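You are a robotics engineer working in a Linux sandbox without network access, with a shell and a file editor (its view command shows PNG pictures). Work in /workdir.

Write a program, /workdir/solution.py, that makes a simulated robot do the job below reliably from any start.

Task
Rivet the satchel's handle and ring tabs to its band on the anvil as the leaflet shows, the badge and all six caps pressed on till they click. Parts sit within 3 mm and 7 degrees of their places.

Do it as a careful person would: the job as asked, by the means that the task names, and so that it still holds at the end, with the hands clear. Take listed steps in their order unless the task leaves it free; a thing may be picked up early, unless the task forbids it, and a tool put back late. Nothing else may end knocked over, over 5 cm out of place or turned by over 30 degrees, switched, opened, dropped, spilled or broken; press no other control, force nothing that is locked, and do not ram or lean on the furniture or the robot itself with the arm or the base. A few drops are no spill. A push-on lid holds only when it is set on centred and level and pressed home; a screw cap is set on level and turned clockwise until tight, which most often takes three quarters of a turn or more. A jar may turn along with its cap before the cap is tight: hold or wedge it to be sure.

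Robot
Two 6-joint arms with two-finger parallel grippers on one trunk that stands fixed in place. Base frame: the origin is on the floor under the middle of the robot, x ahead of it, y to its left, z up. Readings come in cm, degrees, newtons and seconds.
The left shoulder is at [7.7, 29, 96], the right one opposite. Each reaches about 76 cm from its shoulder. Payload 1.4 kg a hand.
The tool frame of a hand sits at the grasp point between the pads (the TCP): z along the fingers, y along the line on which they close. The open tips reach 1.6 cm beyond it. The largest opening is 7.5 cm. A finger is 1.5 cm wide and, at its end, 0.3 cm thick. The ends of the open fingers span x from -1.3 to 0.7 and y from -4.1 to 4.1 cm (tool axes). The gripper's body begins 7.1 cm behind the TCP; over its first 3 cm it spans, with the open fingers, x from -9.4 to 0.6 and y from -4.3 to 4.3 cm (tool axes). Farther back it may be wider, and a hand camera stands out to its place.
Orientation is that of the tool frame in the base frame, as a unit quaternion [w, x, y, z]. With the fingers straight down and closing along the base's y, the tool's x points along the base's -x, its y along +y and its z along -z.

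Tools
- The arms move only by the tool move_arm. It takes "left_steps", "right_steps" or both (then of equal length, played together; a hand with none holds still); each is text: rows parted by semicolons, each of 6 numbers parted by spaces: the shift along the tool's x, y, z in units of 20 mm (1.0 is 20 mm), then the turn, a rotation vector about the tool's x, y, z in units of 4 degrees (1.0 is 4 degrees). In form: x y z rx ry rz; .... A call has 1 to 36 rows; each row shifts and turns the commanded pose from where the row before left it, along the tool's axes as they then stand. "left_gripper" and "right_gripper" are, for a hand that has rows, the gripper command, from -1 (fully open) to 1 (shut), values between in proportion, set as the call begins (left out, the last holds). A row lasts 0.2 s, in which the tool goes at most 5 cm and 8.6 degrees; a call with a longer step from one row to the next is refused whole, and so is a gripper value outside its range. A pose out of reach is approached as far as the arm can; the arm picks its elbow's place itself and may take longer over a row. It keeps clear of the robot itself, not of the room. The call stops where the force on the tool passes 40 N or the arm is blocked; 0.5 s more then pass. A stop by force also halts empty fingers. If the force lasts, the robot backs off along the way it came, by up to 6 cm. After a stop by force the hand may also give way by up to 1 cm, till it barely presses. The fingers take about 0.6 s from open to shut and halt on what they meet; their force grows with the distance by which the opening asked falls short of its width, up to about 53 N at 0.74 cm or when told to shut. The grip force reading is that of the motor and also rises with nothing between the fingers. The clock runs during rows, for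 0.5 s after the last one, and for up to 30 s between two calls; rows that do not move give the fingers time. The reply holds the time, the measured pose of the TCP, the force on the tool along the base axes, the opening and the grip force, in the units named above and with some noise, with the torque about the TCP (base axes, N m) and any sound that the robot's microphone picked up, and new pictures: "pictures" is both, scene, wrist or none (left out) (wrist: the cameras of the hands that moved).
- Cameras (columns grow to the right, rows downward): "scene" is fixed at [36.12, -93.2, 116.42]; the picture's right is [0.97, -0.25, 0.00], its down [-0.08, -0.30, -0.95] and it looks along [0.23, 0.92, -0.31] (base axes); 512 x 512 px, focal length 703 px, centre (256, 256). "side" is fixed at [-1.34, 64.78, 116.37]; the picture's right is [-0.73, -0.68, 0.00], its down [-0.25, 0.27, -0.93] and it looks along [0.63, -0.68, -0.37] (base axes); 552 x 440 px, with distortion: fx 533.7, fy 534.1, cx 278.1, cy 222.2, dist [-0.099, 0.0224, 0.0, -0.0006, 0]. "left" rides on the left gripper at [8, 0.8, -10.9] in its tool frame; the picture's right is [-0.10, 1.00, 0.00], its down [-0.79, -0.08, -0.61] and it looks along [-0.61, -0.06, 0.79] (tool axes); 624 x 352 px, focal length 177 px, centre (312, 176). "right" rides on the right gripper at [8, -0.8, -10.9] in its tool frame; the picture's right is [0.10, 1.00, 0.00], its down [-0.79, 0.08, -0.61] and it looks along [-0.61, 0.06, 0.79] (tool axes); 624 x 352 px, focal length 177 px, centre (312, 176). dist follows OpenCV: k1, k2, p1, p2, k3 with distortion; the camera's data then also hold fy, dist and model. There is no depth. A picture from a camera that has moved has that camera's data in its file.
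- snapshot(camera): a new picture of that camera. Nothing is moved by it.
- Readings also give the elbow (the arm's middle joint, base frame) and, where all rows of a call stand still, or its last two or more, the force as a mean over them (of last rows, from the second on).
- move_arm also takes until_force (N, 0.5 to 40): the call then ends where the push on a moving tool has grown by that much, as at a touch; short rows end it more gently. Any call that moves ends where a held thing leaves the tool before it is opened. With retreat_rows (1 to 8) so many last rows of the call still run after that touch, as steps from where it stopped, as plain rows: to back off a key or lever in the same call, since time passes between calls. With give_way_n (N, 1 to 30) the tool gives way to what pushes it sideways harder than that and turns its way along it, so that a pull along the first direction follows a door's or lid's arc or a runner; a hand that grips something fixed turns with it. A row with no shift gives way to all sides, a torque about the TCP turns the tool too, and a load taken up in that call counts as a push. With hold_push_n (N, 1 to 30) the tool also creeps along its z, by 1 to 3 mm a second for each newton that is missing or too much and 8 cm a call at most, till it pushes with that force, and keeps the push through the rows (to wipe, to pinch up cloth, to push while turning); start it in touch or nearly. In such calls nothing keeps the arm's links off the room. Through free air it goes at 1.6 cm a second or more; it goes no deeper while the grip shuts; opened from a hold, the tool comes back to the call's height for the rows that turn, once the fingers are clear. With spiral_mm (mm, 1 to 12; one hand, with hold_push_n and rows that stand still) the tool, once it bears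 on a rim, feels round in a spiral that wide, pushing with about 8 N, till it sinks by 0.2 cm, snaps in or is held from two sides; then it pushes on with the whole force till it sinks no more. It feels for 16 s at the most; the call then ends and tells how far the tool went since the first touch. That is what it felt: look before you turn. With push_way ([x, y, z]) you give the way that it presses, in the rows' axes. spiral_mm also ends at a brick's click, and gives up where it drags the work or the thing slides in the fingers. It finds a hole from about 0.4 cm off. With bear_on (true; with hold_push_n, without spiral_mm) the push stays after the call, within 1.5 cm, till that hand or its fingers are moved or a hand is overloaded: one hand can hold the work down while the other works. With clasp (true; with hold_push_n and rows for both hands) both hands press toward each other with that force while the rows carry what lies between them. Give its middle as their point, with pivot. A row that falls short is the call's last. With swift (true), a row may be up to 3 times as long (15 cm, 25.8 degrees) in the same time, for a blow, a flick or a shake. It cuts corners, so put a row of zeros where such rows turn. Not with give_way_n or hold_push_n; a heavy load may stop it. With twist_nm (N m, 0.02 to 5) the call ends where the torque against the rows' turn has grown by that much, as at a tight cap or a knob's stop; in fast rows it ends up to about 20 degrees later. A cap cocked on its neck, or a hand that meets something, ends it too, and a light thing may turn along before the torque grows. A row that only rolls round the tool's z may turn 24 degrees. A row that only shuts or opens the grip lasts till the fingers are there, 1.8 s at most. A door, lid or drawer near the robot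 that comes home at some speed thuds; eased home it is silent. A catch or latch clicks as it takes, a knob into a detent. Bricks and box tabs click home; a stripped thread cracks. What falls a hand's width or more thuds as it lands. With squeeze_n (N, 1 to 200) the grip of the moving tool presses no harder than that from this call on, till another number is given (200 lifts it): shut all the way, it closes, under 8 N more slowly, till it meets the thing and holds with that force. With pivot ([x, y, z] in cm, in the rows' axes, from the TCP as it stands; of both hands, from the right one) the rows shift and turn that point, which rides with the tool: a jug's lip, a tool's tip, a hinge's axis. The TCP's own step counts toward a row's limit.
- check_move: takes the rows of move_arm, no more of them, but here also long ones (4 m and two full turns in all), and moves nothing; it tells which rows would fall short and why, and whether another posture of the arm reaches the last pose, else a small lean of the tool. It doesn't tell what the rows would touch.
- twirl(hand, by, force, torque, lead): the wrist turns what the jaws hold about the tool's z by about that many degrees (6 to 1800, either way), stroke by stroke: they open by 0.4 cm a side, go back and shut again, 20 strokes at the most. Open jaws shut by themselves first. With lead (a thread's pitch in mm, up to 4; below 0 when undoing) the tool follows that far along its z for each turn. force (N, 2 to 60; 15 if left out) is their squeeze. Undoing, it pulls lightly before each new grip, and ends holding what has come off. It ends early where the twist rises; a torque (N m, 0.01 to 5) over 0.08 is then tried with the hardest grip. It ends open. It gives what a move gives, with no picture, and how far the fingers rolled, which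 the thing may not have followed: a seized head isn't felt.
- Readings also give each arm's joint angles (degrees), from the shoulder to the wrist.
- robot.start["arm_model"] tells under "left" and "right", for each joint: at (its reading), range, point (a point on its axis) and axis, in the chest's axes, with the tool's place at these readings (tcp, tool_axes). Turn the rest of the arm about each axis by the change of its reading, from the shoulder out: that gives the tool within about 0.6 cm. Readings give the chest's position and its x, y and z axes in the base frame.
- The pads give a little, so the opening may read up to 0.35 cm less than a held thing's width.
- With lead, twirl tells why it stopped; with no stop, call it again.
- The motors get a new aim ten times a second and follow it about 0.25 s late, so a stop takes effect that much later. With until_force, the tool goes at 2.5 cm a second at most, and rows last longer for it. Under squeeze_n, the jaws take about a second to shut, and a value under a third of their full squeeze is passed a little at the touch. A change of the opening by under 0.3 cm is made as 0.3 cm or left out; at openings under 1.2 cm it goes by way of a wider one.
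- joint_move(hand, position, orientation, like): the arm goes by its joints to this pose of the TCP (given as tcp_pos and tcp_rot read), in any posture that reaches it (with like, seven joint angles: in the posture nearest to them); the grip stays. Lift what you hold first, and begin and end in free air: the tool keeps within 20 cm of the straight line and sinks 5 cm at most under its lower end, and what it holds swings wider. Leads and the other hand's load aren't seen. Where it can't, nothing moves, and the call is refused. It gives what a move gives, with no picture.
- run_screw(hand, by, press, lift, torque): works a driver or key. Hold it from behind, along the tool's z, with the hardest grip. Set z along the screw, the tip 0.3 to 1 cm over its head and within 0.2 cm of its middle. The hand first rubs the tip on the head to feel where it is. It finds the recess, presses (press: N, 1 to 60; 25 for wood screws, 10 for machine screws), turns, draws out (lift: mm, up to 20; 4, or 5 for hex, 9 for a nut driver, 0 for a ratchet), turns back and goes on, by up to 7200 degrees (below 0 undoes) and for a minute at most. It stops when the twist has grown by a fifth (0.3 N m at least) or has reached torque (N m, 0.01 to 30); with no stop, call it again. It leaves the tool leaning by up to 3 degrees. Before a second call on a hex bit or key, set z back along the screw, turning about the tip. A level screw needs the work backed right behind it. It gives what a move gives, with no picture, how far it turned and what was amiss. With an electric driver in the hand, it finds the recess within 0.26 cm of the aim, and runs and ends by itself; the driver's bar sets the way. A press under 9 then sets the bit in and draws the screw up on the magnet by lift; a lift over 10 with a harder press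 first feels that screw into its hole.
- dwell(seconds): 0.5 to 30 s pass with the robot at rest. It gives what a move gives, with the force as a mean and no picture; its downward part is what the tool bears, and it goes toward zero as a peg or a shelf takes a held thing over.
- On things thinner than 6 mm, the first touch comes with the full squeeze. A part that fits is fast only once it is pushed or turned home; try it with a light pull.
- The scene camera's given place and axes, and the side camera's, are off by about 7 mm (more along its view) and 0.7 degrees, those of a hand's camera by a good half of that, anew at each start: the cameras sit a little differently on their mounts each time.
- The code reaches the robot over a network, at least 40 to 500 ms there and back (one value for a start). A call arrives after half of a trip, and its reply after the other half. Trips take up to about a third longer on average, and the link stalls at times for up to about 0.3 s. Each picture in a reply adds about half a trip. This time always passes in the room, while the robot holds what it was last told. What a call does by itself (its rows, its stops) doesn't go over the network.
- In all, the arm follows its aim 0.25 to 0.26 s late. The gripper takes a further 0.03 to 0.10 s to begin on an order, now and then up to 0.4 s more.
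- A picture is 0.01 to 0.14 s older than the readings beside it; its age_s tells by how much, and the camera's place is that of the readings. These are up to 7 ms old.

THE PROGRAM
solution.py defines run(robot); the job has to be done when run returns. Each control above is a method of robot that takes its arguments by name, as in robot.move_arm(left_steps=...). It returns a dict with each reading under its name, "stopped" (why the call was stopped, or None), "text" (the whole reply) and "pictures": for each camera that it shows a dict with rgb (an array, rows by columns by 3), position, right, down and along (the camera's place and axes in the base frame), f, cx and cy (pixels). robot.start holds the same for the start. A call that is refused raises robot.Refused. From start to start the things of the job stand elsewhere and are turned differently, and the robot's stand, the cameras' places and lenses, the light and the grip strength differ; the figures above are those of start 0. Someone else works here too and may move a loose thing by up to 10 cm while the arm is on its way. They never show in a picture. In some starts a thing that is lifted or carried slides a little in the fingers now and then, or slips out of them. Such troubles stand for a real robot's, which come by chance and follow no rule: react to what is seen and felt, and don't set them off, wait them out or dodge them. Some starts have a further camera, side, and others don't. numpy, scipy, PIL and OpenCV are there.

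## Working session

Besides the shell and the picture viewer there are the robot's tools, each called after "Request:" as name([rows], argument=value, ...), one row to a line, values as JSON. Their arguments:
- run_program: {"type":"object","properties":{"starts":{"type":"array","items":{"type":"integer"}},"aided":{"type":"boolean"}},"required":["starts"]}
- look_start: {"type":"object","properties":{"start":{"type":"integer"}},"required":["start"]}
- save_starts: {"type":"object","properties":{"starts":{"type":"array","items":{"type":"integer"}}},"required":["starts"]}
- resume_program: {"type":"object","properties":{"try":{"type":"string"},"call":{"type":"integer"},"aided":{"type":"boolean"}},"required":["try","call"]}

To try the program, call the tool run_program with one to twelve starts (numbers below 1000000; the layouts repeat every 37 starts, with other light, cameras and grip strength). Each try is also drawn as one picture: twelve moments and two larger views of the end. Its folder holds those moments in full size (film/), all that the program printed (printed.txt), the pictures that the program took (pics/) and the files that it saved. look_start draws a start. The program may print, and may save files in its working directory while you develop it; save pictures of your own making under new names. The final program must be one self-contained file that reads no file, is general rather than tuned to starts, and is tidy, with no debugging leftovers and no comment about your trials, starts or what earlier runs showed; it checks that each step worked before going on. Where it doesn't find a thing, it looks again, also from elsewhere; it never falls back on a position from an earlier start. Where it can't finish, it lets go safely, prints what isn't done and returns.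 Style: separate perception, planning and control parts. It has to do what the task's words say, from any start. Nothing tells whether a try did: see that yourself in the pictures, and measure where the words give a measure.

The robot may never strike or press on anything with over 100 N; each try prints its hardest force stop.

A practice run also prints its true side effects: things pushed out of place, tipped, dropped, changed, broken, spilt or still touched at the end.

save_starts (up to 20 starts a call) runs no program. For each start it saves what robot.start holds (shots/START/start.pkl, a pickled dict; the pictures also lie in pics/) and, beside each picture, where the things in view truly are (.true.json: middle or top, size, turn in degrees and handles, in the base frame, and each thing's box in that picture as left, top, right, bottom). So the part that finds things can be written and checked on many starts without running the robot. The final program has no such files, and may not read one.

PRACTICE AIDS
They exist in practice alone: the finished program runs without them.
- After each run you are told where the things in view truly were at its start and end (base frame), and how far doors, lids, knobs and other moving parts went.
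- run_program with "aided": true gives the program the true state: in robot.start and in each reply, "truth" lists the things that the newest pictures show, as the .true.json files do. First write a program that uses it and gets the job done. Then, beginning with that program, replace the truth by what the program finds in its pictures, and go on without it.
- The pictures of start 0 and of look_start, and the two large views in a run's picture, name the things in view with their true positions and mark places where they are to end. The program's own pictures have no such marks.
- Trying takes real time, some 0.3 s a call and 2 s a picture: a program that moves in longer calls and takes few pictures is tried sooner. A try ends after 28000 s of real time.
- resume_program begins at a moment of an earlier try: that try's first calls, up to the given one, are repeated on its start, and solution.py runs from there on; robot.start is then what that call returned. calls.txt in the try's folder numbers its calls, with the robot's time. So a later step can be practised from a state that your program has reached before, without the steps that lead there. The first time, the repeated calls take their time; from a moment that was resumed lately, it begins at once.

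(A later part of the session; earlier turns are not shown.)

```bash
cd /workdir && cat src/50_hands.py
```

```text
class Astray(Trouble):
    """Parts are not where, or not what, they were thought to be."""

    def __init__(self, bodies, place):
        super().__init__("a %s is not where it should be" % bodies[0].shape.name)
        self.bodies, self.place = bodies, place


class Hands:
    """Takes parts up and sets them down, with the pictures guiding the arms."""

    SQUEEZE, TOUCH = 30, 3.6  # the forces of a grip and of a dab, in N

    def __init__(self, robot):
        self.arms = {hand: Arm(robot, hand) for hand in ("right", "left")}
        self.arm = self.arms["left"]
        self.scene = self.planner = self.watch = None
        self.held = self.transfer = self.width = None

    @property
    def snaps(self):
        return sum(arm.snaps for arm in self.arms.values())

    def headroom(self):
        """The height above which the way is free, and the corners of the hand and its load."""
        floor = TABLE + 10 if self.scene is None else max(self.scene.top(), TABLE + 4) + 2
        load = [apply(self.held.pose, self.held.shape.corners)] if self.held else []
        return floor, np.vstack([gripper(LOOKING).corners, *load])

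    def go(self, target, **options):
        self.arm.travel(target, *self.headroom(), **options)

    def park(self):
        self.go(station(self.arm.eye, *PARKED))

    def use(self, eye):
        """Makes this eye's arm the working one, and takes the other out of its way."""
        if self.arm.eye is not eye:
            self.park()
        self.arm = self.arms[eye.hand]
        return self.arm

    def can_go(self, eye, *targets):
        return self.use(eye).can_travel(targets, *self.headroom())

    def first_possible(self, transfers):
        """The first of the transfers that the robot would let its arm make, or None."""
        refused = []
        for transfer in itertools.takewhile(lambda _: len(refused) < 40, itertools.islice(transfers, 400)):
            targets = np.array([transfer.start, transfer.goal]) @ transfer.grasp.fingers
            if all(eye is not transfer.eye or abs(targets - other)[:, :3, :3].max() > 0.2
                   or abs(targets - other).max() > 3 for eye, other in refused):
                if self.can_go(transfer.eye, *targets):
                    return transfer
                refused.append((transfer.eye, targets))
        return None

    def tour(self):
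        """Views of the whole table from well above it."""
        views = []
        for arm in self.arms.values():
            self.use(arm.eye)
            for stop in TOUR:
                self.go(station(arm.eye, *stop), rest=4, opening=7.5, look=True)
                views.append(arm.view())
        return views

    def see(self):
        view = self.watch.add(self.arm.view())
        self.arm.drift = view.slack.copy()
        keep(view, self)  #D
        return view

    def visit(self, target, unsure=(), **options):
        """Goes to the target and has a first look from there."""
        self.go(target, look=True, **options)
        self.watch = Watch(self.scene, unsure)
        return self.see()

    def look_round(self, place, count, unsure=()):
        """Up to so many near views of a place, from different sides."""
        views, self.watch = [], Watch(self.scene, unsure)
        for _ in range(count):
            options = heapq.merge(*(self.planner.view_poses(arm.eye, place, views, 3 * (arm is not self.arm))
                                    for arm in self.arms.values()), key=lambda option: option[0])
            for _, eye, target in itertools.islice(options, 30):
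                if self.can_go(eye, target):
                    self.go(target, opening=LOOKING, look=True)
                    views.append(self.see())
                    break
        return views

    def pick(self, body, transfer):
        arm, grasp = self.use(transfer.eye), transfer.grasp
        body.pose = transfer.start

        def above(height):
            return shifted(body.pose @ grasp.fingers, height * Z)

        views = [self.visit(above(3), [body], opening=grasp.opening)]
        match = refind(body, views, self.scene.bodies())
        if body.shape in ROUND: print('  gold %.2f' % gold_match(body, views), describe(reidentify(body, views, self.scene.standing(body))))  #D
        print(' seen q %.2f' % match, twist_between(transfer.start, body.pose), body.fits, TR(arm, body))  #D
        if match < 0.4 and len(trace(views[0], body, 1, self.scene.bodies()).points) > 7:
            raise Astray([body], transfer.start[:3, 3])
        arm.reach(above(2), 1)
        arm.reach(above(1.2), 0.6, look=True)
        views.append(self.see())
        match = refine(body, views, self.scene.bodies(), (2, 1.5))
        arm.reach(above(0.5), 0.5)
        arm.reach(above(0), 0.4)
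        arm.settle(above(0), [FINGER_END * Z], 0.12)
        print(' at grasp q %.2f' % match, 'err', twist_between(above(0), arm.fingers), arm.force)  #D
        arm.grip(0, self.SQUEEZE, look=True)
        print(' shut w %.2f of %.2f' % (arm.opening, grasp.width), said(arm))  #D
        if not 0.75 * grasp.width - 0.1 < arm.opening < grasp.width + 0.3:
            arm.grip(grasp.opening)
            raise Astray([body], body.place)
        view = self.see()
        if body in self.scene.loose:
            body.berth = body.pose
        held = inverse(view.fingers) @ body.pose
        body.pose, body.holder = shifted(held, -apply(held, grasp.point_in_part)[1] * Y), arm.eye
        self.held, self.transfer, self.width = body, transfer, arm.opening
        self.check_hold(view)
        arm.lift(2.5)
        self.check_grip()

    def check_grip(self):
        """Makes sure that the part is still between the fingers."""
        if self.arm.opening < 0.5 * self.width:
            body, self.held = self.held, None
            print('LOST', body.shape.name, self.arm.opening, self.arm.fingers[:3, 3], said(self.arm), TR(self.arm, body))  #D
            raise Astray([body], self.arm.fingers[:3, 3])

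    def check_hold(self, view):
        """Finds how the part sits between the fingers, also if it has slid there."""
        self.check_grip()
        before = self.held.pose  #D
        track(self.held, view, self.scene.bodies())
        print('  in hand', self.held.fits, twist_between(before, self.held.pose), 'w', self.arm.opening, terr(self.arm, self.held, view))  #D

    def carrying(self, goal):
        """The pose of the fingers that brings the held part to the goal."""
        body, transfer = self.held, self.transfer
        fingers = goal @ inverse(body.pose)
        if body.shape in ROUND:
            spin = turn_of(transfer.goal @ transfer.grasp.fingers @ inverse(fingers)) @ goal[:3, 2]
            fingers = goal @ pose(turn=spin * Z) @ inverse(body.pose)
        return fingers

    def carry(self, aside=0 * Z):
        """Brings the held part to well above its goal."""
        self.check_hold(self.visit(self.carrying(shifted(self.transfer.goal, 3 * Z + aside))))

    def come_down(self, goal, height):
        """Brings the held part down to this height over goal() in short steps, learning the arm's lag."""
        for step, extra in enumerate((1.0, 0.6, 0.3, 0.0)):
            self.arm.reach(self.carrying(shifted(goal(), (height + extra) * Z)), max(1 / (step + 1), 0.4), look=step == 2)
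            if step == 2:
                self.check_hold(self.see())

    def dab(self, goal, gain, points, sink=0.0, look=False):
        """Sets the held part down lightly at the goal, or as much lower as it may sink; returns how
        far its points then are from the goal, and learns this share of the miss."""
        target = self.carrying(goal)
        self.arm.touch(shifted(target, -sink * Z), goal[:3, 3], self.TOUCH - 4.5 * sink, 0.3 + sink, look=look)
        self.check_grip()
        lag = self.arm.joints - self.arm.kinematics.joints(self.arm.command(target))  #D
        self.arm.allow_for(gain * twist_between(target, self.arm.fingers))
        if look:
            self.check_hold(self.see())
        errors = apply(self.arm.fingers @ self.held.pose, points) - apply(goal, points)
        print('   dab', np.unique(errors.round(2), axis=0).ravel(), self.arm.force.round(1), 'j', lag, *said(self.arm))  #D
        return errors

    def find_level(self, spot):
        """Dabs the held part on a spot of known height. A picture tells least how far off the part
        is, so it is then counted as slid along the line of sight until it is at that height."""
        rise = -self.dab(spot, 0.6, [0 * Z], look=True)[0, 2]
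        fingers, body = self.arm.fingers, self.held
        ray = unit(apply(fingers, body.place) - (fingers @ inverse(self.arm.eye.grip))[:3, 3])
        shift = ray * np.clip(rise, -0.6, 0.6) * ray[2] / (ray[2] ** 2 + 0.17)
        body.pose = shifted(body.pose, (*shift[:2], rise) @ fingers[:3, :3])
        print('   levelled', shift, terr(self.arm, self.held, VV[-1]))  #D

    def feel_for(self, entry, points, depth, sink, beside=None):
        """Dabs round entry() until these points of the held part have entered by this depth. If that
        is little, a dab beside the entry tells first how high the part stands when it has missed."""
        for first in range(0, 32, 8):
            self.come_down(lambda: shifted(entry(), 0 * X if beside is None else beside), 0.4)
            if beside is not None:
                self.find_level(shifted(entry(), beside))
            for attempt in range(first, first + 8):
                turn = 2.4 * attempt
                offset = 0.03 * np.sqrt(attempt) * np.array([np.cos(turn), np.sin(turn), 0])
                gain = max(0.25, 0.6 / (1 + 0.5 * (attempt - first)))
                if self.dab(shifted(entry(), offset), gain, points, sink, beside is None)[:, 2].max() < -depth:
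                    print('  DABS', self.held.shape.name, self.arm.hand, attempt + 1)  #D
                    return
        raise Trouble("the %s does not go into its place" % self.held.shape.name)

    def press_held(self):
        """Presses the held part on where it stands, harder each time; tells whether it has snapped."""
        arm = self.arm
        target = arm.fingers
        for force in FORCES:
            snapped = arm.press(target, apply(target, self.held.place), force)
            moved = twist_between(target, arm.fingers)
            if snapped or arm.reply["stopped"] or norm(moved[:3]) > 0.5:
                break
        print('  SNAPHELD', self.held.shape.name, snapped, force, 'tilt %.0f' % angle_between(target[:3, 2], -Z), 'r %.0f' % norm((target[:3, 3] - arm.kinematics.base)[:2]), 'w', arm.opening, moved)  #D
        return snapped

    def let_go(self):
        arm, body = self.arm, self.held
        body.pose, body.holder, self.held = arm.fingers @ body.pose, None, None
        arm.reach(shifted(arm.fingers, 0.1 * Z), opening=self.width + 0.9, rest=3)
        arm.lift(3)

    def set_down(self):
        """Lets the held part go at its goal, where that needs no fitting."""
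        body, goal = self.held, self.transfer.goal
        self.come_down(lambda: goal, 0.1)
        self.arm.settle(self.carrying(shifted(goal, 0.05 * Z)), [FINGER_END * Z], 0.4, 0.06, 4)
        self.let_go()
        body.pose = levelled(body.pose, goal)

    def press_home(self, body):
        """Presses on a part with the fingertips, harder each time; tells whether it has snapped."""
        push = self.first_possible(self.planner.transfers(body.pose, [body.pose], pushes_on(body.shape),
                                                          self.scene.standing(body)))
        if push is None:
            raise Trouble("no hand gets at the %s" % body.shape.name)
        arm = self.arm
        print('PUSH', plan_text(body, push), 'r %.0f' % norm((body.place - arm.kinematics.base)[:2]))  #D

        def above(height):
            return shifted(push.goal @ push.grasp.fingers, body.place - push.goal[:3, 3] + height * Z)

        self.visit(above(2.5), opening=0.35, squeeze_n=200)
        for step, height in enumerate((1.6, 1.1, 0.7)):
            arm.reach(above(height), 1 / (step + 1), look=step == 1)
            if step == 1:
                self.see()
        top = body.place + body.shape.corners[:, 2].max() * Z
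        for _ in range(6):
            arm.touch(above(0), top, self.TOUCH)
            error = twist_between(above(0), arm.fingers)
            print('   on top', error[:3], arm.force, arm.opening)  #D
            if norm(error[:2]) < 0.15:
                break
            arm.allow_for(0.5 * error)
        target = shifted(above(0), error[:3])
        for force in FORCES:
            snapped = arm.press(target, top, force)
            if snapped or arm.reply["stopped"] or norm(twist_between(target, arm.fingers)[:3]) > 0.35:
                break
        print('  SNAP', body.shape.name, snapped, force)  #D
        arm.lift(2.5)
        return snapped
```

```bash
cd /workdir && cat src/60_job.py; cat dev/harness.py dev/dbg.py
```

```text
# =============================================================================================
# The job
# =============================================================================================

POST_TIP = POST_LENGTH - DIMPLE_DEPTH  # above the anvil's top


class Job:
    """Fills the slots in the leaflet's order, and checks each step before the next."""

    PATIENCE = 14  # tries and recoveries for one step

    def __init__(self, robot):
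        self.hands = Hands(robot)
        self.snaps = 0  # how many had been heard when the last step was done
        self.steps = leaflet_steps()
        self.slots = [slot for step in self.steps for slot in step]
        self.scene = self.planner = None

    # ---- Knowing where the parts are

    def survey(self):
        views = self.hands.tour()
        self.scene = self.hands.scene = read_scene(views)
        self.planner = self.hands.planner = Planner(self.scene, [arm.eye for arm in self.hands.arms.values()])
        for place in self.planner.sweep_places():
            views += self.hands.look_round(self.planner.lookout(place), 2)
        take_stock(self.scene, views)
        recalibrate(self.scene, views)
        dump(dict(sc=self.scene, V=views), 'survey.pkl'); stock(self)  #D
        if not self.complete():
            self.search(self.scene.anvil.place)
        self.examine_doubtful()

    def complete(self):
        return (all(self.scene.count(shape) >= count for shape, (count, _) in LARGE_PARTS.items())
                and self.scene.count(*ROUND) >= 2 * len(POST_PLACES))

    def search(self, place):
        """Looks for the missing parts, first round a place and then farther off, until all are found."""
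        places = [place, *sorted(self.planner.sweep_places(), key=lambda other: norm(other - place))]
        views, visited = [], []
        for _ in range(len(places) + 2):
            hints = [hint for hint in self.scene.hints if all(norm((hint - spot)[:2]) > 5 for spot in visited)]
            visited.append(hints[0] if hints else places.pop(0))
            views += self.hands.look_round(self.planner.lookout(visited[-1]), 3)
            take_stock(self.scene, views)
            if self.complete() or not places:
                break
        if not self.complete():
            take_stock(self.scene, views + self.hands.tour())
        stock(self)  #D
        self.examine_doubtful()

    def examine(self, body):
        """Looks closely at a loose post or cap, to be sure what it is and how it lies."""
        views = self.hands.look_round(apply(body.pose, body.shape.middle), 3, [body])
        self.scene.forget(body)
        if not views:
            return
        score, found = reidentify(body, views, self.scene.standing())
        print('EXAMINED', describe((0, body)), '->', describe((score, found)), TR(self.hands.arm, found))  #D
        if score > 0.5:
            found.examined = True
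            self.scene.loose.append(found)

    def examine_doubtful(self):
        """Examines the fallen posts and caps, and the last found of a kind of which there seem too many."""
        for body in [body for body in self.scene.loose if body.shape in ROUND and tilt_of(body.pose) > 35]:
            if not body.examined:
                self.examine(body)
        for body in self.scene.loose[::-1]:
            if body.shape in ROUND and not body.examined and self.scene.count(body.shape) > len(POST_PLACES):
                self.examine(body)

    # ---- Moving the parts

    def relay(self, body, transfers):
        """Moves a part to another place on the table."""
        transfer = self.hands.first_possible(transfers)
        if transfer is None:
            raise Trouble("no hand gets at a %s" % body.shape.name)
        print('RELAY', plan_text(body, transfer), 'tilt %.0f -> %.0f' % (tilt_of(body.pose), tilt_of(transfer.goal)))  #D
        self.hands.pick(body, transfer)
        self.release_slot(body)
        self.deposit()

    def deposit(self):
        """Sets the held part down at its goal on the table, and sees how it has come to rest."""
        body = self.hands.held
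        self.hands.carry()
        self.hands.set_down()
        if body.shape in ROUND:
            self.examine(body)

    def put_away(self):
        """Lays the held part aside."""
        hands, transfer = self.hands, self.hands.transfer
        hands.check_grip()
        self.release_slot(hands.held)
        options = self.planner.returns(hands.held, transfer.start, [transfer.grasp])
        transfer.goal = transfer.start
        hands.transfer = hands.first_possible(option for option in options if option.eye is transfer.eye) or transfer
        self.deposit()

    def release_slot(self, body):
        """Counts a part as loose."""
        self.scene.forget(body)
        self.scene.loose.append(body)
        for slot in self.slots:
            if slot.part is body:
                slot.part, slot.done = None, False

    def shift(self, body, goals):
        """Stands a fallen part up, or moves an upright one to where it gets to the goals more easily."""
        self.relay(body, self.planner.rightings(body) if tilt_of(body.pose) > 35 else self.planner.stopovers(body, goals))

    def clear_anvil(self):
        for _ in range(6):
            for body in self.planner.in_the_way()[:1]:
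                self.shift(body, [goal for slot in self.slots if slot.shape is body.shape for goal in slot.goals(self.scene)])

    def take_for(self, slot):
        """Takes up the part that suits the slot best, after moving it about if need be."""
        goals = slot.goals(self.scene)
        for attempt in range(5):
            parts = [slot.part] if slot.part else [body for body in self.scene.loose if body.shape is slot.shape]
            upright = [body for body in parts if tilt_of(body.pose) <= 35]
            if not parts:
                self.search(self.scene.anvil.place)
            elif not upright:
                self.shift(parts[0], goals)
            else:
                costs = self.planner.prospects([body.pose for body in upright], goals, grasps_of(slot.shape))
                upright = [upright[k] for k in np.argsort(costs)[:3]]
                options = heapq.merge(*(self.planner.deliveries(body, goals) for body in upright), key=lambda t: t.cost)
                transfer = self.hands.first_possible(options)
                if transfer is None or transfer.cost > (30 if slot.shape is BADGE else 9):
                    stopover = next(self.planner.stopovers(upright[0], goals), None)
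                    if transfer is None or attempt < 2 and stopover and stopover.cost + 4 < transfer.cost:
                        self.shift(upright[0], goals)
                        continue
                body = next(body for body in upright if body.pose is transfer.start)
                print('PLAN', str(slot)[4:25], plan_text(body, transfer))  #D
                self.hands.pick(body, transfer)
                return self.release_slot(body)
        raise Trouble("no %s can be taken up" % slot.shape.name)

    def fit(self, slot):
        """Puts the held part in its slot and lets it go."""
        hands, body, anvil = self.hands, self.hands.held, self.scene.anvil.pose

        def above(height):
            return lambda: shifted(slot.home(self.scene, hands.transfer.goal), height * Z)

        hands.carry(-2.5 * anvil[:3, 1] * (slot.shape in (STRIP, BAND)))
        if slot.shape is POST:
            hands.feel_for(above(DIMPLE_DEPTH), slot.ends, 0.11, 0.2, -0.45 * np.sign(slot.along) * anvil[:3, 0])
        elif slot.proud:
            for _ in range(2):
                if slot.shape is CAP:
                    hands.feel_for(above(0.45), [0 * Z], 0.2, 0.3, 0.4 * X)
                else:
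                    hands.feel_for(above(PIN_LENGTH - slot.proud), [0 * Z], 0.1, 0.2, 0.55 * anvil[:3, 0])
                if hands.press_held():
                    break
                hands.arm.lift(2)
            else:
                hands.feel_for(above(0.45 if slot.shape is CAP else 0.16), [0 * Z], 0.1, 0.2, 0.5 * anvil[:3, 0])
        else:
            hands.feel_for(above(POST_TIP - slot.height), slot.ends, 0.25, 0.45)
            hands.arm.reach(hands.carrying(above({STRIP: 0.6, BAND: 0.4}.get(slot.shape, 0.1))()))
        hands.let_go()
        self.scene.loose.remove(body)
        self.scene.placed.append(body)
        slot.part = body

    # ---- Checking

    def look_at(self, slots):
        """Near views of the parts of neighbouring slots, or of both ends of a long one."""
        middle = np.mean([slot.along for slot in slots])
        places = [(middle, 3)] if slots[0].shape.radius < 5 else [(-9.6, 2), (9.6, 2)]
        views = [view for along, count in places for view in self.hands.look_round(
            self.scene.on_anvil(along, slots[0].height + 0.5)[:3, 3], count, [slot.part for slot in slots])]
        if not views:
            raise Trouble("%s cannot be looked at" % slots[0])
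        return views

    def inspect(self, slots, views):
        """Returns those of the slots whose parts do not sit well."""
        homes = [slot.home(self.scene, slot.part.pose) for slot in slots]
        for slot, home in zip(slots, homes):
            slot.part.pose = home
        askew, lost = [], []
        for slot, home in zip(slots, homes):
            there = measure(slot.part, home, views, self.scene.bodies())
            print(' RESULT', str(slot)[4:25], 'q %.2f' % slot.part.match, twist_between(home, slot.part.pose), TR(self.hands.arm, slot.part), 'call', self.hands.arm.robot.n)  #D
            if not there:
                lost.append(slot.part)
            elif sits_well(slot.part, home, slot.ends):
                measure_level(slot.part, home, views, self.scene.bodies())
            else:
                askew.append(slot)
        if lost:
            raise Astray(lost, homes[0][:3, 3])
        return askew

    def posts_stand(self, slot, views):
        """Whether all the posts show through the holes of this slot's part."""
        matches = [measure_level(post.part, post.part.pose, views, self.scene.bodies()) for post in slot.anchors]
        print(' POSTS', np.array(matches))  #D
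        return min(matches) > 0.3

    # ---- The steps

    def try_step(self, slots):
        """Fills the slots, or mends those whose parts do not sit well; marks them if they are done."""
        first = slots[0]
        if first.shape is STRIP:
            self.clear_anvil()
        for slot in slots:
            if slot.part is None:
                self.take_for(slot)
                self.fit(slot)
        views = self.look_at(slots)
        askew = self.inspect(slots, views)
        if first.shape is STRIP and (askew or not self.posts_stand(first, views)):
            self.relay(first.part, self.planner.returns(first.part, first.part.pose, grasps_of(STRIP)))
            raise Trouble("the strip does not go over the posts")
        if first.proud and self.hands.snaps == self.snaps and not askew:
            self.hands.press_home(first.part)
        if self.hands.snaps > self.snaps if first.proud else not askew:
            first.part.pose = shifted(first.part.pose, -first.proud * Z)
            self.snaps = self.hands.snaps
            for slot in slots:
                slot.done = True
            print('STEP DONE', slots[0], 'call', self.hands.arm.robot.n, 'real %.0f' % (_time.time() - T0))  #D
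        else:
            for slot in askew:
                self.take_for(slot)
                self.fit(slot)

    def recover(self, trouble):
        """Frees the hand, finds what has gone astray, and has bare posts checked again."""
        print('TROUBLE', trouble, 'call', self.hands.arm.robot.n)  #D
        self.hands.arm.lift(3)
        if isinstance(trouble, Astray):
            for body in trouble.bodies:
                self.release_slot(body)
                self.scene.forget(body)
        if self.hands.held:
            self.put_away()
        if not any(slot.shape is STRIP and slot.part for slot in self.slots):
            for slot in self.slots:
                slot.done = False
        if isinstance(trouble, Astray):
            self.search(trouble.place)

    def work(self):
        self.survey()
        trouble, setbacks = None, collections.Counter()
        while not all(slot.done for slot in self.slots):
            step = next(step for step in self.steps if not all(slot.done for slot in step))
            try:
                if trouble:
                    self.recover(trouble)
                else:
                    self.try_step(step)
                trouble = None
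            except Trouble as new:
                trouble = new
            setbacks[step[0]] += not step[0].done
            if setbacks[step[0]] > self.PATIENCE:
                raise trouble or Trouble("%s does not stay in its place" % step[0])

    def leave(self):
        """Lets go of what is held and takes the hands away."""
        for _ in range(3):
            with contextlib.suppress(Trouble):
                self.hands.arm.lift(3)
                if self.hands.held:
                    self.put_away()
                return self.hands.park()


def run(robot):
    robot = Recorder(robot)  #D
    job = Job(robot)
    try:
        job.work()
    except Trouble as trouble:
        print("Stopped: %s." % trouble)
    except Exception: print(_tb.format_exc())  #D
    dump(dict(job=job), 'end.pkl')  #D
    job.leave()
    for slot in job.slots:
        if not slot.done:
            print("Not done: %s." % slot)

# ---- dev harness ----
import pickle as _pk, os as _os, time as _time, traceback as _tb, glob as _glob
np.set_printoptions(precision=2,suppress=True,linewidth=200)
LIMIT=900
class Recorder:
    def __init__(s, robot, n0=0):
        s.r = robot; s.start = robot.start; s.Refused = robot.Refused; s.n=n0
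    def __getattr__(s, name):
        if name.startswith('__'): raise AttributeError(name)
        f = getattr(s.r, name)
        def call(**k):
            s.n+=1
            if s.n==LIMIT: raise RuntimeError('call limit')
            o = f(**k)
            with open('log.txt','a') as g: _b.print('##',s.n,name,{a:b for a,b in k.items() if 'steps' not in a},'\n'+o['text'],file=g)
            for l in o['text'].split('\n'):
                if l.startswith('heard'): print('    HEARD',l,'call',s.n)
            return o
        return call
def _shapes(): return {k:v for k,v in globals().items() if isinstance(v,Shape) and k.isupper()}
class _P(_pk.Pickler):
    def persistent_id(s,o):
        if isinstance(o,Shape):
            for k,v in _shapes().items():
                if v is o: return ('shape',k)
        if isinstance(o,type) and globals().get(o.__name__) is o and o.__module__==Eye.__module__: return ('class',o.__name__)
        if isinstance(o,Recorder): return ('robot',)
        if isinstance(o,np.ndarray) and o.shape[:2]==(352,624):
            if o.dtype!=np.uint8: return ('none',)
            return ('png',id(o),cv2.imencode('.png',o)[1].tobytes())
        if isinstance(o,np.ndarray) and o.size>300000: return ('none',)
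def dump(obj,f): _P(open(f,'wb')).dump(obj)
def load(f,robot=None):
    class U(_pk.Unpickler):
        def persistent_load(s,p):
            if p[0] in('shape','class'): return globals()[p[1]]
            if p[0]=='png': return cv2.imdecode(np.frombuffer(p[2],np.uint8),-1)
            return robot if p[0]=='robot' else None
    return U(open(f,'rb')).load()

def resume(robot,f):
    robot=Recorder(robot); S=load('/workdir/runs/'+f,robot); robot.n=S['n']; return robot,S
def reaching(arm,place,tilt,roll=0): return pointing(place,heading(np.asarray(place)-arm.kinematics.base),tilt)@pose(turn=roll*Z)
def tips(F,x=0.0,h=0.0): return F@pose((-x,0,-(FINGER_END-h)))
def said(a): return [l for l in a.reply['text'].split('\n') if not l.startswith(('left','right','chest','time','stops so')) or 'reach' in l]
import builtins as _b
def dprint(*a,**k):
    with open('dev.txt','a') as f: _b.print(*a,file=f,**k)

def keep(view,hands):
    VV[:]=[view]; _os.makedirs('v',exist_ok=True)
    dump(dict(v=view,sc=hands.scene,held=hands.held,truth=hands.arm.reply.get('truth')),'v/%04d.pkl'%hands.arm.robot.n)
cv2.setNumThreads(1)
print=dprint; VV=[]
T0=_time.time(); FORCES=(20,25,29,33,36,39)
_TN={'post':'rivet post','cap':'rivet cap','strip':'stiffening strip','band':'leather band','handle':'leather handle','ring tab':'ring tab','badge':'oval badge'}
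def _truth(a,b,near):
    L=[t for t in a.reply.get('truth',[]) if t['name']==_TN[b.shape.name]]
    return min(L,key=lambda t:norm(np.array(t['centre'])-near)) if L else None
def TR(a,b):
    P=b.pose if b.holder is None else a.fingers@b.pose; t=_truth(a,b,P[:3,3])
    return t and 'T %s y%d t%d'%(t['centre'],t['yaw'],t['tilt'])
def terr(a,b,v):
    P=outer_frame(v,b); m=apply(P,b.shape.middle); t=_truth(a,b,m)
    return t and 'T-est %s t%d/%d'%(np.array(t['centre'])-m,t['tilt'],tilt_of(P))
def describe(p): return '%s %s t%d %.2f'%(p[1].shape.name,p[1].place.round(1),tilt_of(p[1].pose),p[0])
def plan_text(b,t):
    G=t.start@t.grasp.fingers; E=t.goal@t.grasp.fingers
    return '%s %s->%s %s cost %.1f tilt %.0f->%.0f az %.0f->%.0f at %s'%(b.shape.name,b.place.round(1),t.goal[:3,3].round(1),t.eye.hand,t.cost,angle_between(G[:3,2],-Z),angle_between(E[:3,2],-Z),wrap(heading(G[:3,1])-90),wrap(heading(E[:3,1])-90),t.grasp.point_in_part.round(1))
def stock(job):
    print('STOCK',*['%s(%.1f,%.1f,%.1f%s)'%(b.shape.name,*b.place,' t%d'%tilt_of(b.pose) if tilt_of(b.pose)>5 else '') for b in job.scene.loose])
```

```bash
cd /workdir && cat src/21_shapes.py src/22_parts.py src/24_scene.py src/25_scene.py
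```

```text
LIGHT, DARK, GOLD, RED, ANY = ("grey", 1), ("grey", -1), ("brass", 1), ("red", 1), ("rgb", 0)


class Piece:
    """A convex piece of a shape. Its look names a channel and whether it is high (1), low (-1)
    or just different (0) inside the outline; a piece with no look only hides things."""

    def __init__(self, corners, look=None, solid=True):
        self.corners, self.look = np.array(corners, float), look
        self.planes = np.unique(ConvexHull(self.corners).equations.round(6), axis=0) if solid else None

    def crossed(self, origin, points, margin):
        """How far along each sight line (1 is at the point) it enters the piece; inf if never."""
        gap = -(self.planes[:, :3] @ origin + self.planes[:, 3] - margin)
        rate = (points - origin) @ self.planes[:, :3].T
        share = gap / np.where(abs(rate) < 1e-9, 1e-9, rate)
        enter = np.where(rate <= -1e-9, share, 0).max(1)
        return np.where(enter < np.where(rate > -1e-9, share, np.inf).min(1), enter, np.inf)


def prism(outline, *levels):
    return np.vstack([np.c_[outline, np.full(len(outline), level)] for level in levels])


def circle(radius, x=0.0, y=0.0, count=16):
    angles = np.arange(count) * 2 * np.pi / count
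    return np.c_[np.cos(angles), np.sin(angles)] * radius + [x, y]


def rectangle(half_length, half_width, corner=0.0):
    signs = np.array([(1, 1), (-1, 1), (-1, -1), (1, -1)])
    centres = signs * [half_length - corner, half_width - corner]
    return np.vstack([circle(corner, *centre, count=16 if corner else 1) for centre in centres])


def turned(*profile):
    """The corners of a round piece, from (radius, height) pairs."""
    return np.vstack([prism(circle(radius), level) for radius, level in profile])


def outer_frame(view, body):
    return view.fingers @ body.pose if body.holder is view.eye else body.pose


def hidden(view, points, blockers, margin=0.0):
    """Which of the points lie behind one of the bodies."""
    result, origin = np.zeros(len(points), bool), view.camera[:3, 3]
    for blocker in blockers:
        if blocker.holder in (None, view.eye):
            result |= blocker.shape.hides(outer_frame(view, blocker), origin, points, margin)
    return result


def outline_samples(view, body, blockers=(), spacing=2.0):
    """Yields each look with the visible points of its outlines, their pixels and outward normals."""
    placed = outer_frame(view, body)
    to_camera = inverse(view.camera) @ placed
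    origin = inverse(to_camera)[:3, 3]
    margin = 1.0 / view.scale(placed[:3, 3])
    blockers = [blocker for blocker in blockers if blocker is not body]
    for piece in body.shape.pieces:
        seen = apply(to_camera, piece.corners)
        if piece.look is None or seen[:, 2].min() < 1.5:
            continue
        order = hull(view.pixels(seen))
        corners, seen = piece.corners[order], seen[order]
        sides = np.roll(view.pixels(seen), -1, 0) - view.pixels(seen)
        lengths = np.maximum(norm(sides), 1e-6)
        count = int(np.clip(lengths.sum() / spacing, 10, 700))
        run = (np.arange(count) + 0.5) / count * lengths.sum()
        side = np.searchsorted(np.cumsum(lengths), run)
        after = (side + 1) % len(corners)
        share = 1 - (np.cumsum(lengths)[side] - run) / lengths[side]
        share = share * seen[side, 2] / (share * seen[side, 2] + (1 - share) * seen[after, 2])
        points = corners[side] + share[:, None] * (corners[after] - corners[side])
        normals = unit(sides[side])[:, ::-1] * [1, -1]
        pixels = view.pixels(apply(to_camera, points))
        keep = np.all([sample(view.clear, pixels + step * normals, cv2.INTER_NEAREST) for step in (-2, 2)], 0)
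        if piece.look == GOLD and norm(placed[:3, 3] - view.fingers[:3, 3]) < 6:
            hand = Body(gripper(round(view.opening, 1), False), view.fingers)
            beside = (pixels + step * normals for step in (-0.5, 1.8))
            depths = apply(to_camera, points)[:, 2:] + 0.3
            keep = ~np.any([hidden(view, view.camera[:3, 3] + view.rays(spots) * depths, [hand], 0.03)
                            for spots in beside], 0)
        for other in body.shape.solids:
            if other is not piece and keep.any():
                if other.look == piece.look and piece.planes is not None:
                    keep &= np.isinf(other.crossed(origin, points, 0.5 * margin))
                else:
                    keep &= other.crossed(origin, points, -0.02) > 0.995
        if keep.any():
            nearer = points + 0.4 * unit(origin - points)
            keep &= ~hidden(view, apply(placed, nearer), blockers, min(margin, 0.12))
        if keep.any():
            yield piece.look, points[keep], pixels[keep], normals[keep]


def contrast(look, inside, outside):
    """How strongly pairs of samples of a channel show an outline with this look."""
    sign = look[1]
    return np.maximum(sign * (inside - outside), 0) if sign else norm(inside - outside) / np.sqrt(3)


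def trace(view, body, reach=2.0, blockers=(), noise=0.6):
    """Finds the body's outlines within about reach pixels of where its pose puts them."""
    steps = np.arange(-np.ceil(reach + 2.5), np.ceil(reach + 2.5) + 0.1, 0.5)
    found = [(np.zeros((0, 3)), np.zeros((0, 2)), np.zeros((0, 2)), np.zeros(0))]
    for look, points, pixels, normals in outline_samples(view, body, blockers):
        spots = pixels[:, None] + steps[:, None] * normals[:, None]
        sideways = normals[:, None, ::-1] * [0.7, -0.7]
        profile = sum(view.values(look[0], spots + k * sideways) for k in (-1, 0, 1)) / 3
        change = contrast(look, profile[:, :-3], profile[:, 3:])
        offsets = (steps[:-3] + steps[3:]) / 2
        peak = np.argmax(change * np.exp(-0.5 * (offsets / reach) ** 2) * (abs(offsets) <= reach + 0.5), 1)
        near = abs(offsets - offsets[peak, None]) <= 1.6
        strength = np.max(change * near, 1) + 1e-6
        weight = np.maximum(change - 0.5 * strength[:, None], 0) * near + 1e-9
        shift = weight @ offsets / weight.sum(1)
        found.append((points, normals, pixels + shift[:, None] * normals,
                      np.where(strength > 0.04, noise * np.hypot(1, 0.08 / strength), np.inf)))
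    return Sighting(view, body, *map(np.concatenate, zip(*found)))


def match_of(sightings):
    """The share of the outlines that was found where the body's pose puts them."""
    return sum(sighting.hits().sum() for sighting in sightings) / max(sum(len(s.points) for s in sightings), 8)


def least_match(sightings, body):
    """As match_of, but of the outlines that fix the body along its x or its y, whichever do worse."""
    weights = np.vstack([(sighting.linearise()[2][:, :3] @ body.pose[:3, :2]) ** 2 for sighting in sightings])
    hits = np.concatenate([sighting.hits() for sighting in sightings])
    return np.min(hits @ weights / np.maximum(weights.sum(0), 1e-9))


def edge_points(corners, spacing=0.3):
    """Points along the edges of a convex piece."""
    solid = ConvexHull(corners)
    points = [corners[solid.vertices]]
    for face, (triangle, neighbours) in enumerate(zip(solid.simplices, solid.neighbors)):
        for opposite, other in enumerate(neighbours):
            if face < other and solid.equations[face, :3] @ solid.equations[other, :3] < 0.999:
                start, end = corners[np.delete(triangle, opposite)]
                points.append(np.linspace(start, end, int(norm(end - start) / spacing) + 2)[1:-1])
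    points = np.vstack(points)
    return points[np.unique((points / (0.7 * spacing)).round(), axis=0, return_index=True)[1]]


class Shape:
    """The convex pieces of a kind of thing, in its own frame."""

    def __init__(self, name, pieces):
        self.name, self.pieces = name, pieces
        self.solids = [piece for piece in pieces if piece.planes is not None]
        self.corners = np.vstack([piece.corners for piece in pieces])
        self.outermost = self.corners[ConvexHull(self.corners).vertices]
        self.middle = (self.corners.min(0) + self.corners.max(0)) / 2
        self.radius = norm(self.corners - self.middle).max()
        self.edges = np.vstack([edge_points(piece.corners) for piece in self.solids])

    def hides(self, placed, origin, points, margin):
        """Which of the points lie behind the shape at this pose, as seen from the origin."""
        start, ends = apply(inverse(placed), origin), apply(inverse(placed), points)
        if norm(np.cross(unit(ends - start), self.middle - start)).min() > self.radius + margin:
            return np.zeros(len(points), bool)
        return np.any([piece.crossed(start, ends, margin) < 1 for piece in self.solids], 0)

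    def distance(self, points):
        """Roughly how far the nearest of the points is from the shape; below zero inside it."""
        points = points[np.all((points > self.corners.min(0) - 1.5) & (points < self.corners.max(0) + 1.5), 1)]
        return min((points @ piece.planes[:, :3].T + piece.planes[:, 3]).max(1).min(initial=1.5)
                   for piece in self.solids)


def holes(places, radius, level, look):
    return [Piece(prism(circle(radius, x), level), look, solid=False) for x in places]


def tube(path, radii, look):
    """A bent tube along a path in the x-z plane."""
    normals = unit(np.gradient(path, axis=0, edge_order=2)) @ [[0, 0, 1], [-1, 0, 0]]
    rings = [(x, 0, z) + circle(radius, count=12) @ [Y, normal]
             for (x, z), normal, radius in zip(path, normals, radii)]
    return [Piece(np.vstack(pair), look) for pair in zip(rings, rings[1:])]


# The things of the job, each with its origin in the middle of its underside.
POST_PLACES = np.array([-12.1, -9.6, -7.5, 7.5, 9.6, 12.1])  # along the anvil
ANVIL_PLATE, ANVIL_TOP, BLOCK_TOP, RACK_TOP, STAND_TOP = 0.8, 2.6, 1.2, 2.0, 1.4
DIMPLE_DEPTH, POST_HEAD, POST_LENGTH, PIN_LENGTH = 0.2, 0.15, 1.55, 0.3
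STRIP_THICKNESS, BAND_THICKNESS, FOOT_THICKNESS = 0.15, 0.3, 0.35
RING = 1.58  # from a tab's hole, which is its origin, to its ring

ANVIL = Shape("anvil", [
    Piece(prism(rectangle(14.87, 3.19, 0.1), 0, 0.6), DARK),
    Piece(prism(rectangle(14.09, 1.12), 0.6, 2.5)),
    Piece(prism(rectangle(14.09, 1.12, 0.15), 2.5), LIGHT, solid=False),
    *(Piece(prism(circle(0.36, x, y), 0.9), LIGHT, solid=False) for x in (-13.6, 13.6) for y in (-2.2, 2.2))])
BLOCK = Shape("rivet block", [Piece(prism(rectangle(6, 8, 0.2), 0, BLOCK_TOP), RED)])
RACK = Shape("rack", [
    Piece(prism(rectangle(8.9, 6.5), 0, 0.55), RED),
    *(Piece(prism(rectangle(0.45, 6.2) + (x, 0), 0.55, RACK_TOP), ANY) for x in (-5.55, 5.55))])
STAND = Shape("badge stand", [
    Piece(prism(rectangle(2.41, 1.81), 0, 0.37), RED), Piece(prism(rectangle(0.6, 0.5), 0.37, STAND_TOP))])
STRIP = Shape("strip", [
    Piece(prism(rectangle(13.4, 1.39, 0.6), 0, STRIP_THICKNESS), ANY),
    *holes(POST_PLACES, 0.285, STRIP_THICKNESS, ANY)])
BAND = Shape("band", [
    Piece(prism(rectangle(14.2, 2.03, 1.05), 0, BAND_THICKNESS), RED),
    *holes(POST_PLACES, 0.28, BAND_THICKNESS, DARK), *holes((-1.1, 1.1), 0.2, BAND_THICKNESS, DARK)])
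BADGE = Shape("badge", [
    Piece(np.vstack([prism(circle(1, count=24) * (1.98, 0.89), 0, 0.38), prism(circle(1, count=24) * (1.7, 0.7), 0.55)])),
    Piece(prism(circle(1, count=4) * (1.33, 0.525), 0.56), DARK, solid=False),
    *(Piece(prism(circle(0.12, x, count=6), -PIN_LENGTH, 0)) for x in (-1.1, 1.1))])
POST = Shape("post", [
    Piece(turned((0.53, 0), (0.53, POST_HEAD)), GOLD),
    Piece(turned((0.18, 0.05), (0.18, 1.36), (0.11, POST_LENGTH)), GOLD)])
CAP = Shape("cap", [Piece(turned((0.57, 0), (0.57, 0.65), (0.48, 0.8), (0.3, 0.89), (0.05, 0.93)), GOLD)])
ROUND = (POST, CAP)


def handle_pieces():
    run = np.linspace(-1, 1, 15)
    swell = np.cos(run * np.pi / 2)
    path = np.c_[6.26 * run + 0.49 * np.sin(run * np.pi), 4.46 * swell]
    feet = [Piece(prism(rectangle(2.49, 1.17, 0.6) + (x, 0), 0, FOOT_THICKNESS), DARK) for x in (-8.09, 8.09)]
    return [*feet, *holes(POST_PLACES[1:5], 0.28, FOOT_THICKNESS, ANY), *tube(path, 0.475 + 0.385 * swell, DARK)]


def tab_pieces():
    bow = np.radians(np.linspace(0, 180, 9))
    path = np.vstack([(1.33, 0.41), np.c_[1.33 * np.cos(bow), 1.53 + 1.3 * np.sin(bow)], (-1.33, 0.41)])
    ring = [Piece(apply(pose(RING * X, 90 * Z), piece.corners), GOLD) for piece in tube(path, [0.17] * 11, GOLD)]
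    roll = Piece(apply(pose((RING, 0, 0.43), 90 * X), prism(circle(0.43), -1, 1)), DARK)
    plate = Piece(prism(rectangle(1.26, 1.0, 0.4) + (0.34, 0), 0, FOOT_THICKNESS), DARK)
    return [plate, *holes([0], 0.28, FOOT_THICKNESS, ANY), roll, *ring]


HANDLE, TAB = Shape("handle", handle_pieces()), Shape("ring tab", tab_pieces())


@functools.cache
def gripper(opening, with_camera=True):
    """The gripper in the tool frame."""
    body = list(itertools.product((-9.4, 1.0), (-4.6, 4.6), (-7.1, -16)))
    camera = list(itertools.product((7.6, 10.0), (-2.0, 2.0), (-10.4, -13.6)))
    return Shape("gripper", [Piece(corners) for corners in finger_solids(opening) + [body] + [camera] * with_camera])


def fit_fingers(eye, views):
    """Finds where the fingers are in the camera's axes, from their dark outlines."""
    fingers = Body(None, np.eye(4), [0.4] * 3 + [0.25] * 3)
    fingers.holder = eye
    for reach in (10, 6, 3, 2, 1.5):
        sightings = []
        for view in views:
            view.clear = np.ones_like(view.clear)
            fingers.shape = Shape("fingers", [Piece(solid, DARK) for solid in finger_solids(view.opening)[:4]])
            sightings.append(trace(view, fingers, reach))
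            sightings[-1].noise = np.where(sightings[-1].points[:, 2] > -3, sightings[-1].noise, np.inf)
        adjust(sightings, [fingers], tolerance=reach / 2.5)
    eye.grip = eye.grip @ fingers.pose
    for view in views:
        view.update()
        view.balance()


class Scene:
    """What is known to be where: fixtures, loose parts, and the parts already in their places."""

    def __init__(self):
        self.anvil = None
        self.fixtures, self.loose, self.placed = [], [], []
        self.hints = []  # places where a missing part may be

    @property
    def bench(self):
        """The frame of the table: under the anvil's middle, x away from the front edge, y along the anvil."""
        return self.anvil.pose @ pose(turn=-90 * Z)

    def bodies(self, *excepted):
        return [body for body in self.fixtures + self.loose + self.placed if body not in excepted]

    def standing(self, *excepted):
        return [body for body in self.bodies(*excepted) if body.holder is None]

    def supports(self):
        """The things on which a small part may lie."""
        return [self.anvil] + [body for body in self.standing() if body.shape in (BLOCK, RACK, STRIP, BAND)]

    def top(self):
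        return max(apply(body.pose, body.shape.corners)[:, 2].max() for body in self.standing())

    def count(self, *shapes):
        return sum(body.shape in shapes for body in self.loose + self.placed)

    def forget(self, body):
        for bodies in (self.loose, self.placed):
            if body in bodies:
                bodies.remove(body)

    def on_anvil(self, along=0.0, height=0.0, yaw=0.0):
        return self.anvil.pose @ pose((along, 0, ANVIL_TOP + height), yaw * Z)


class Watch:
    """The views of one approach, fitted together with everything that they show."""

    def __init__(self, scene, unsure=()):
        self.scene, self.views, self.sightings = scene, [], []
        self.free = scene.standing(scene.anvil, *unsure)
        for body in self.free:
            body.expect((0.12, 0.12, 0, 0, 0, 0 if body.shape in ROUND else 0.4))

    def add(self, view):
        blockers = self.scene.bodies()
        shown = [self.scene.anvil] + [
            body for body in self.free if body.holder is None and (
                body.shape.radius > 5 or view.shows(body.place) and view.scale(body.place) > 5.5)]
        self.views.append(view)
        for reach in (3, 2, 1.5):
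            fresh = [trace(view, body, reach, blockers) for body in shown]
            fresh = [s for s in fresh if np.isfinite(s.noise).sum() > max(0.4 * len(s.points), 2)]
            shown = [sighting.body for sighting in fresh]
            seen = [body for body in self.free if any(s.body is body for s in self.sightings + fresh)]
            adjust(self.sightings + fresh, seen, self.views, tolerance=reach / 2.5)
        self.sightings += fresh
        for body in seen:
            if body not in self.scene.placed:
                body.pose = body.guess
        return view
```

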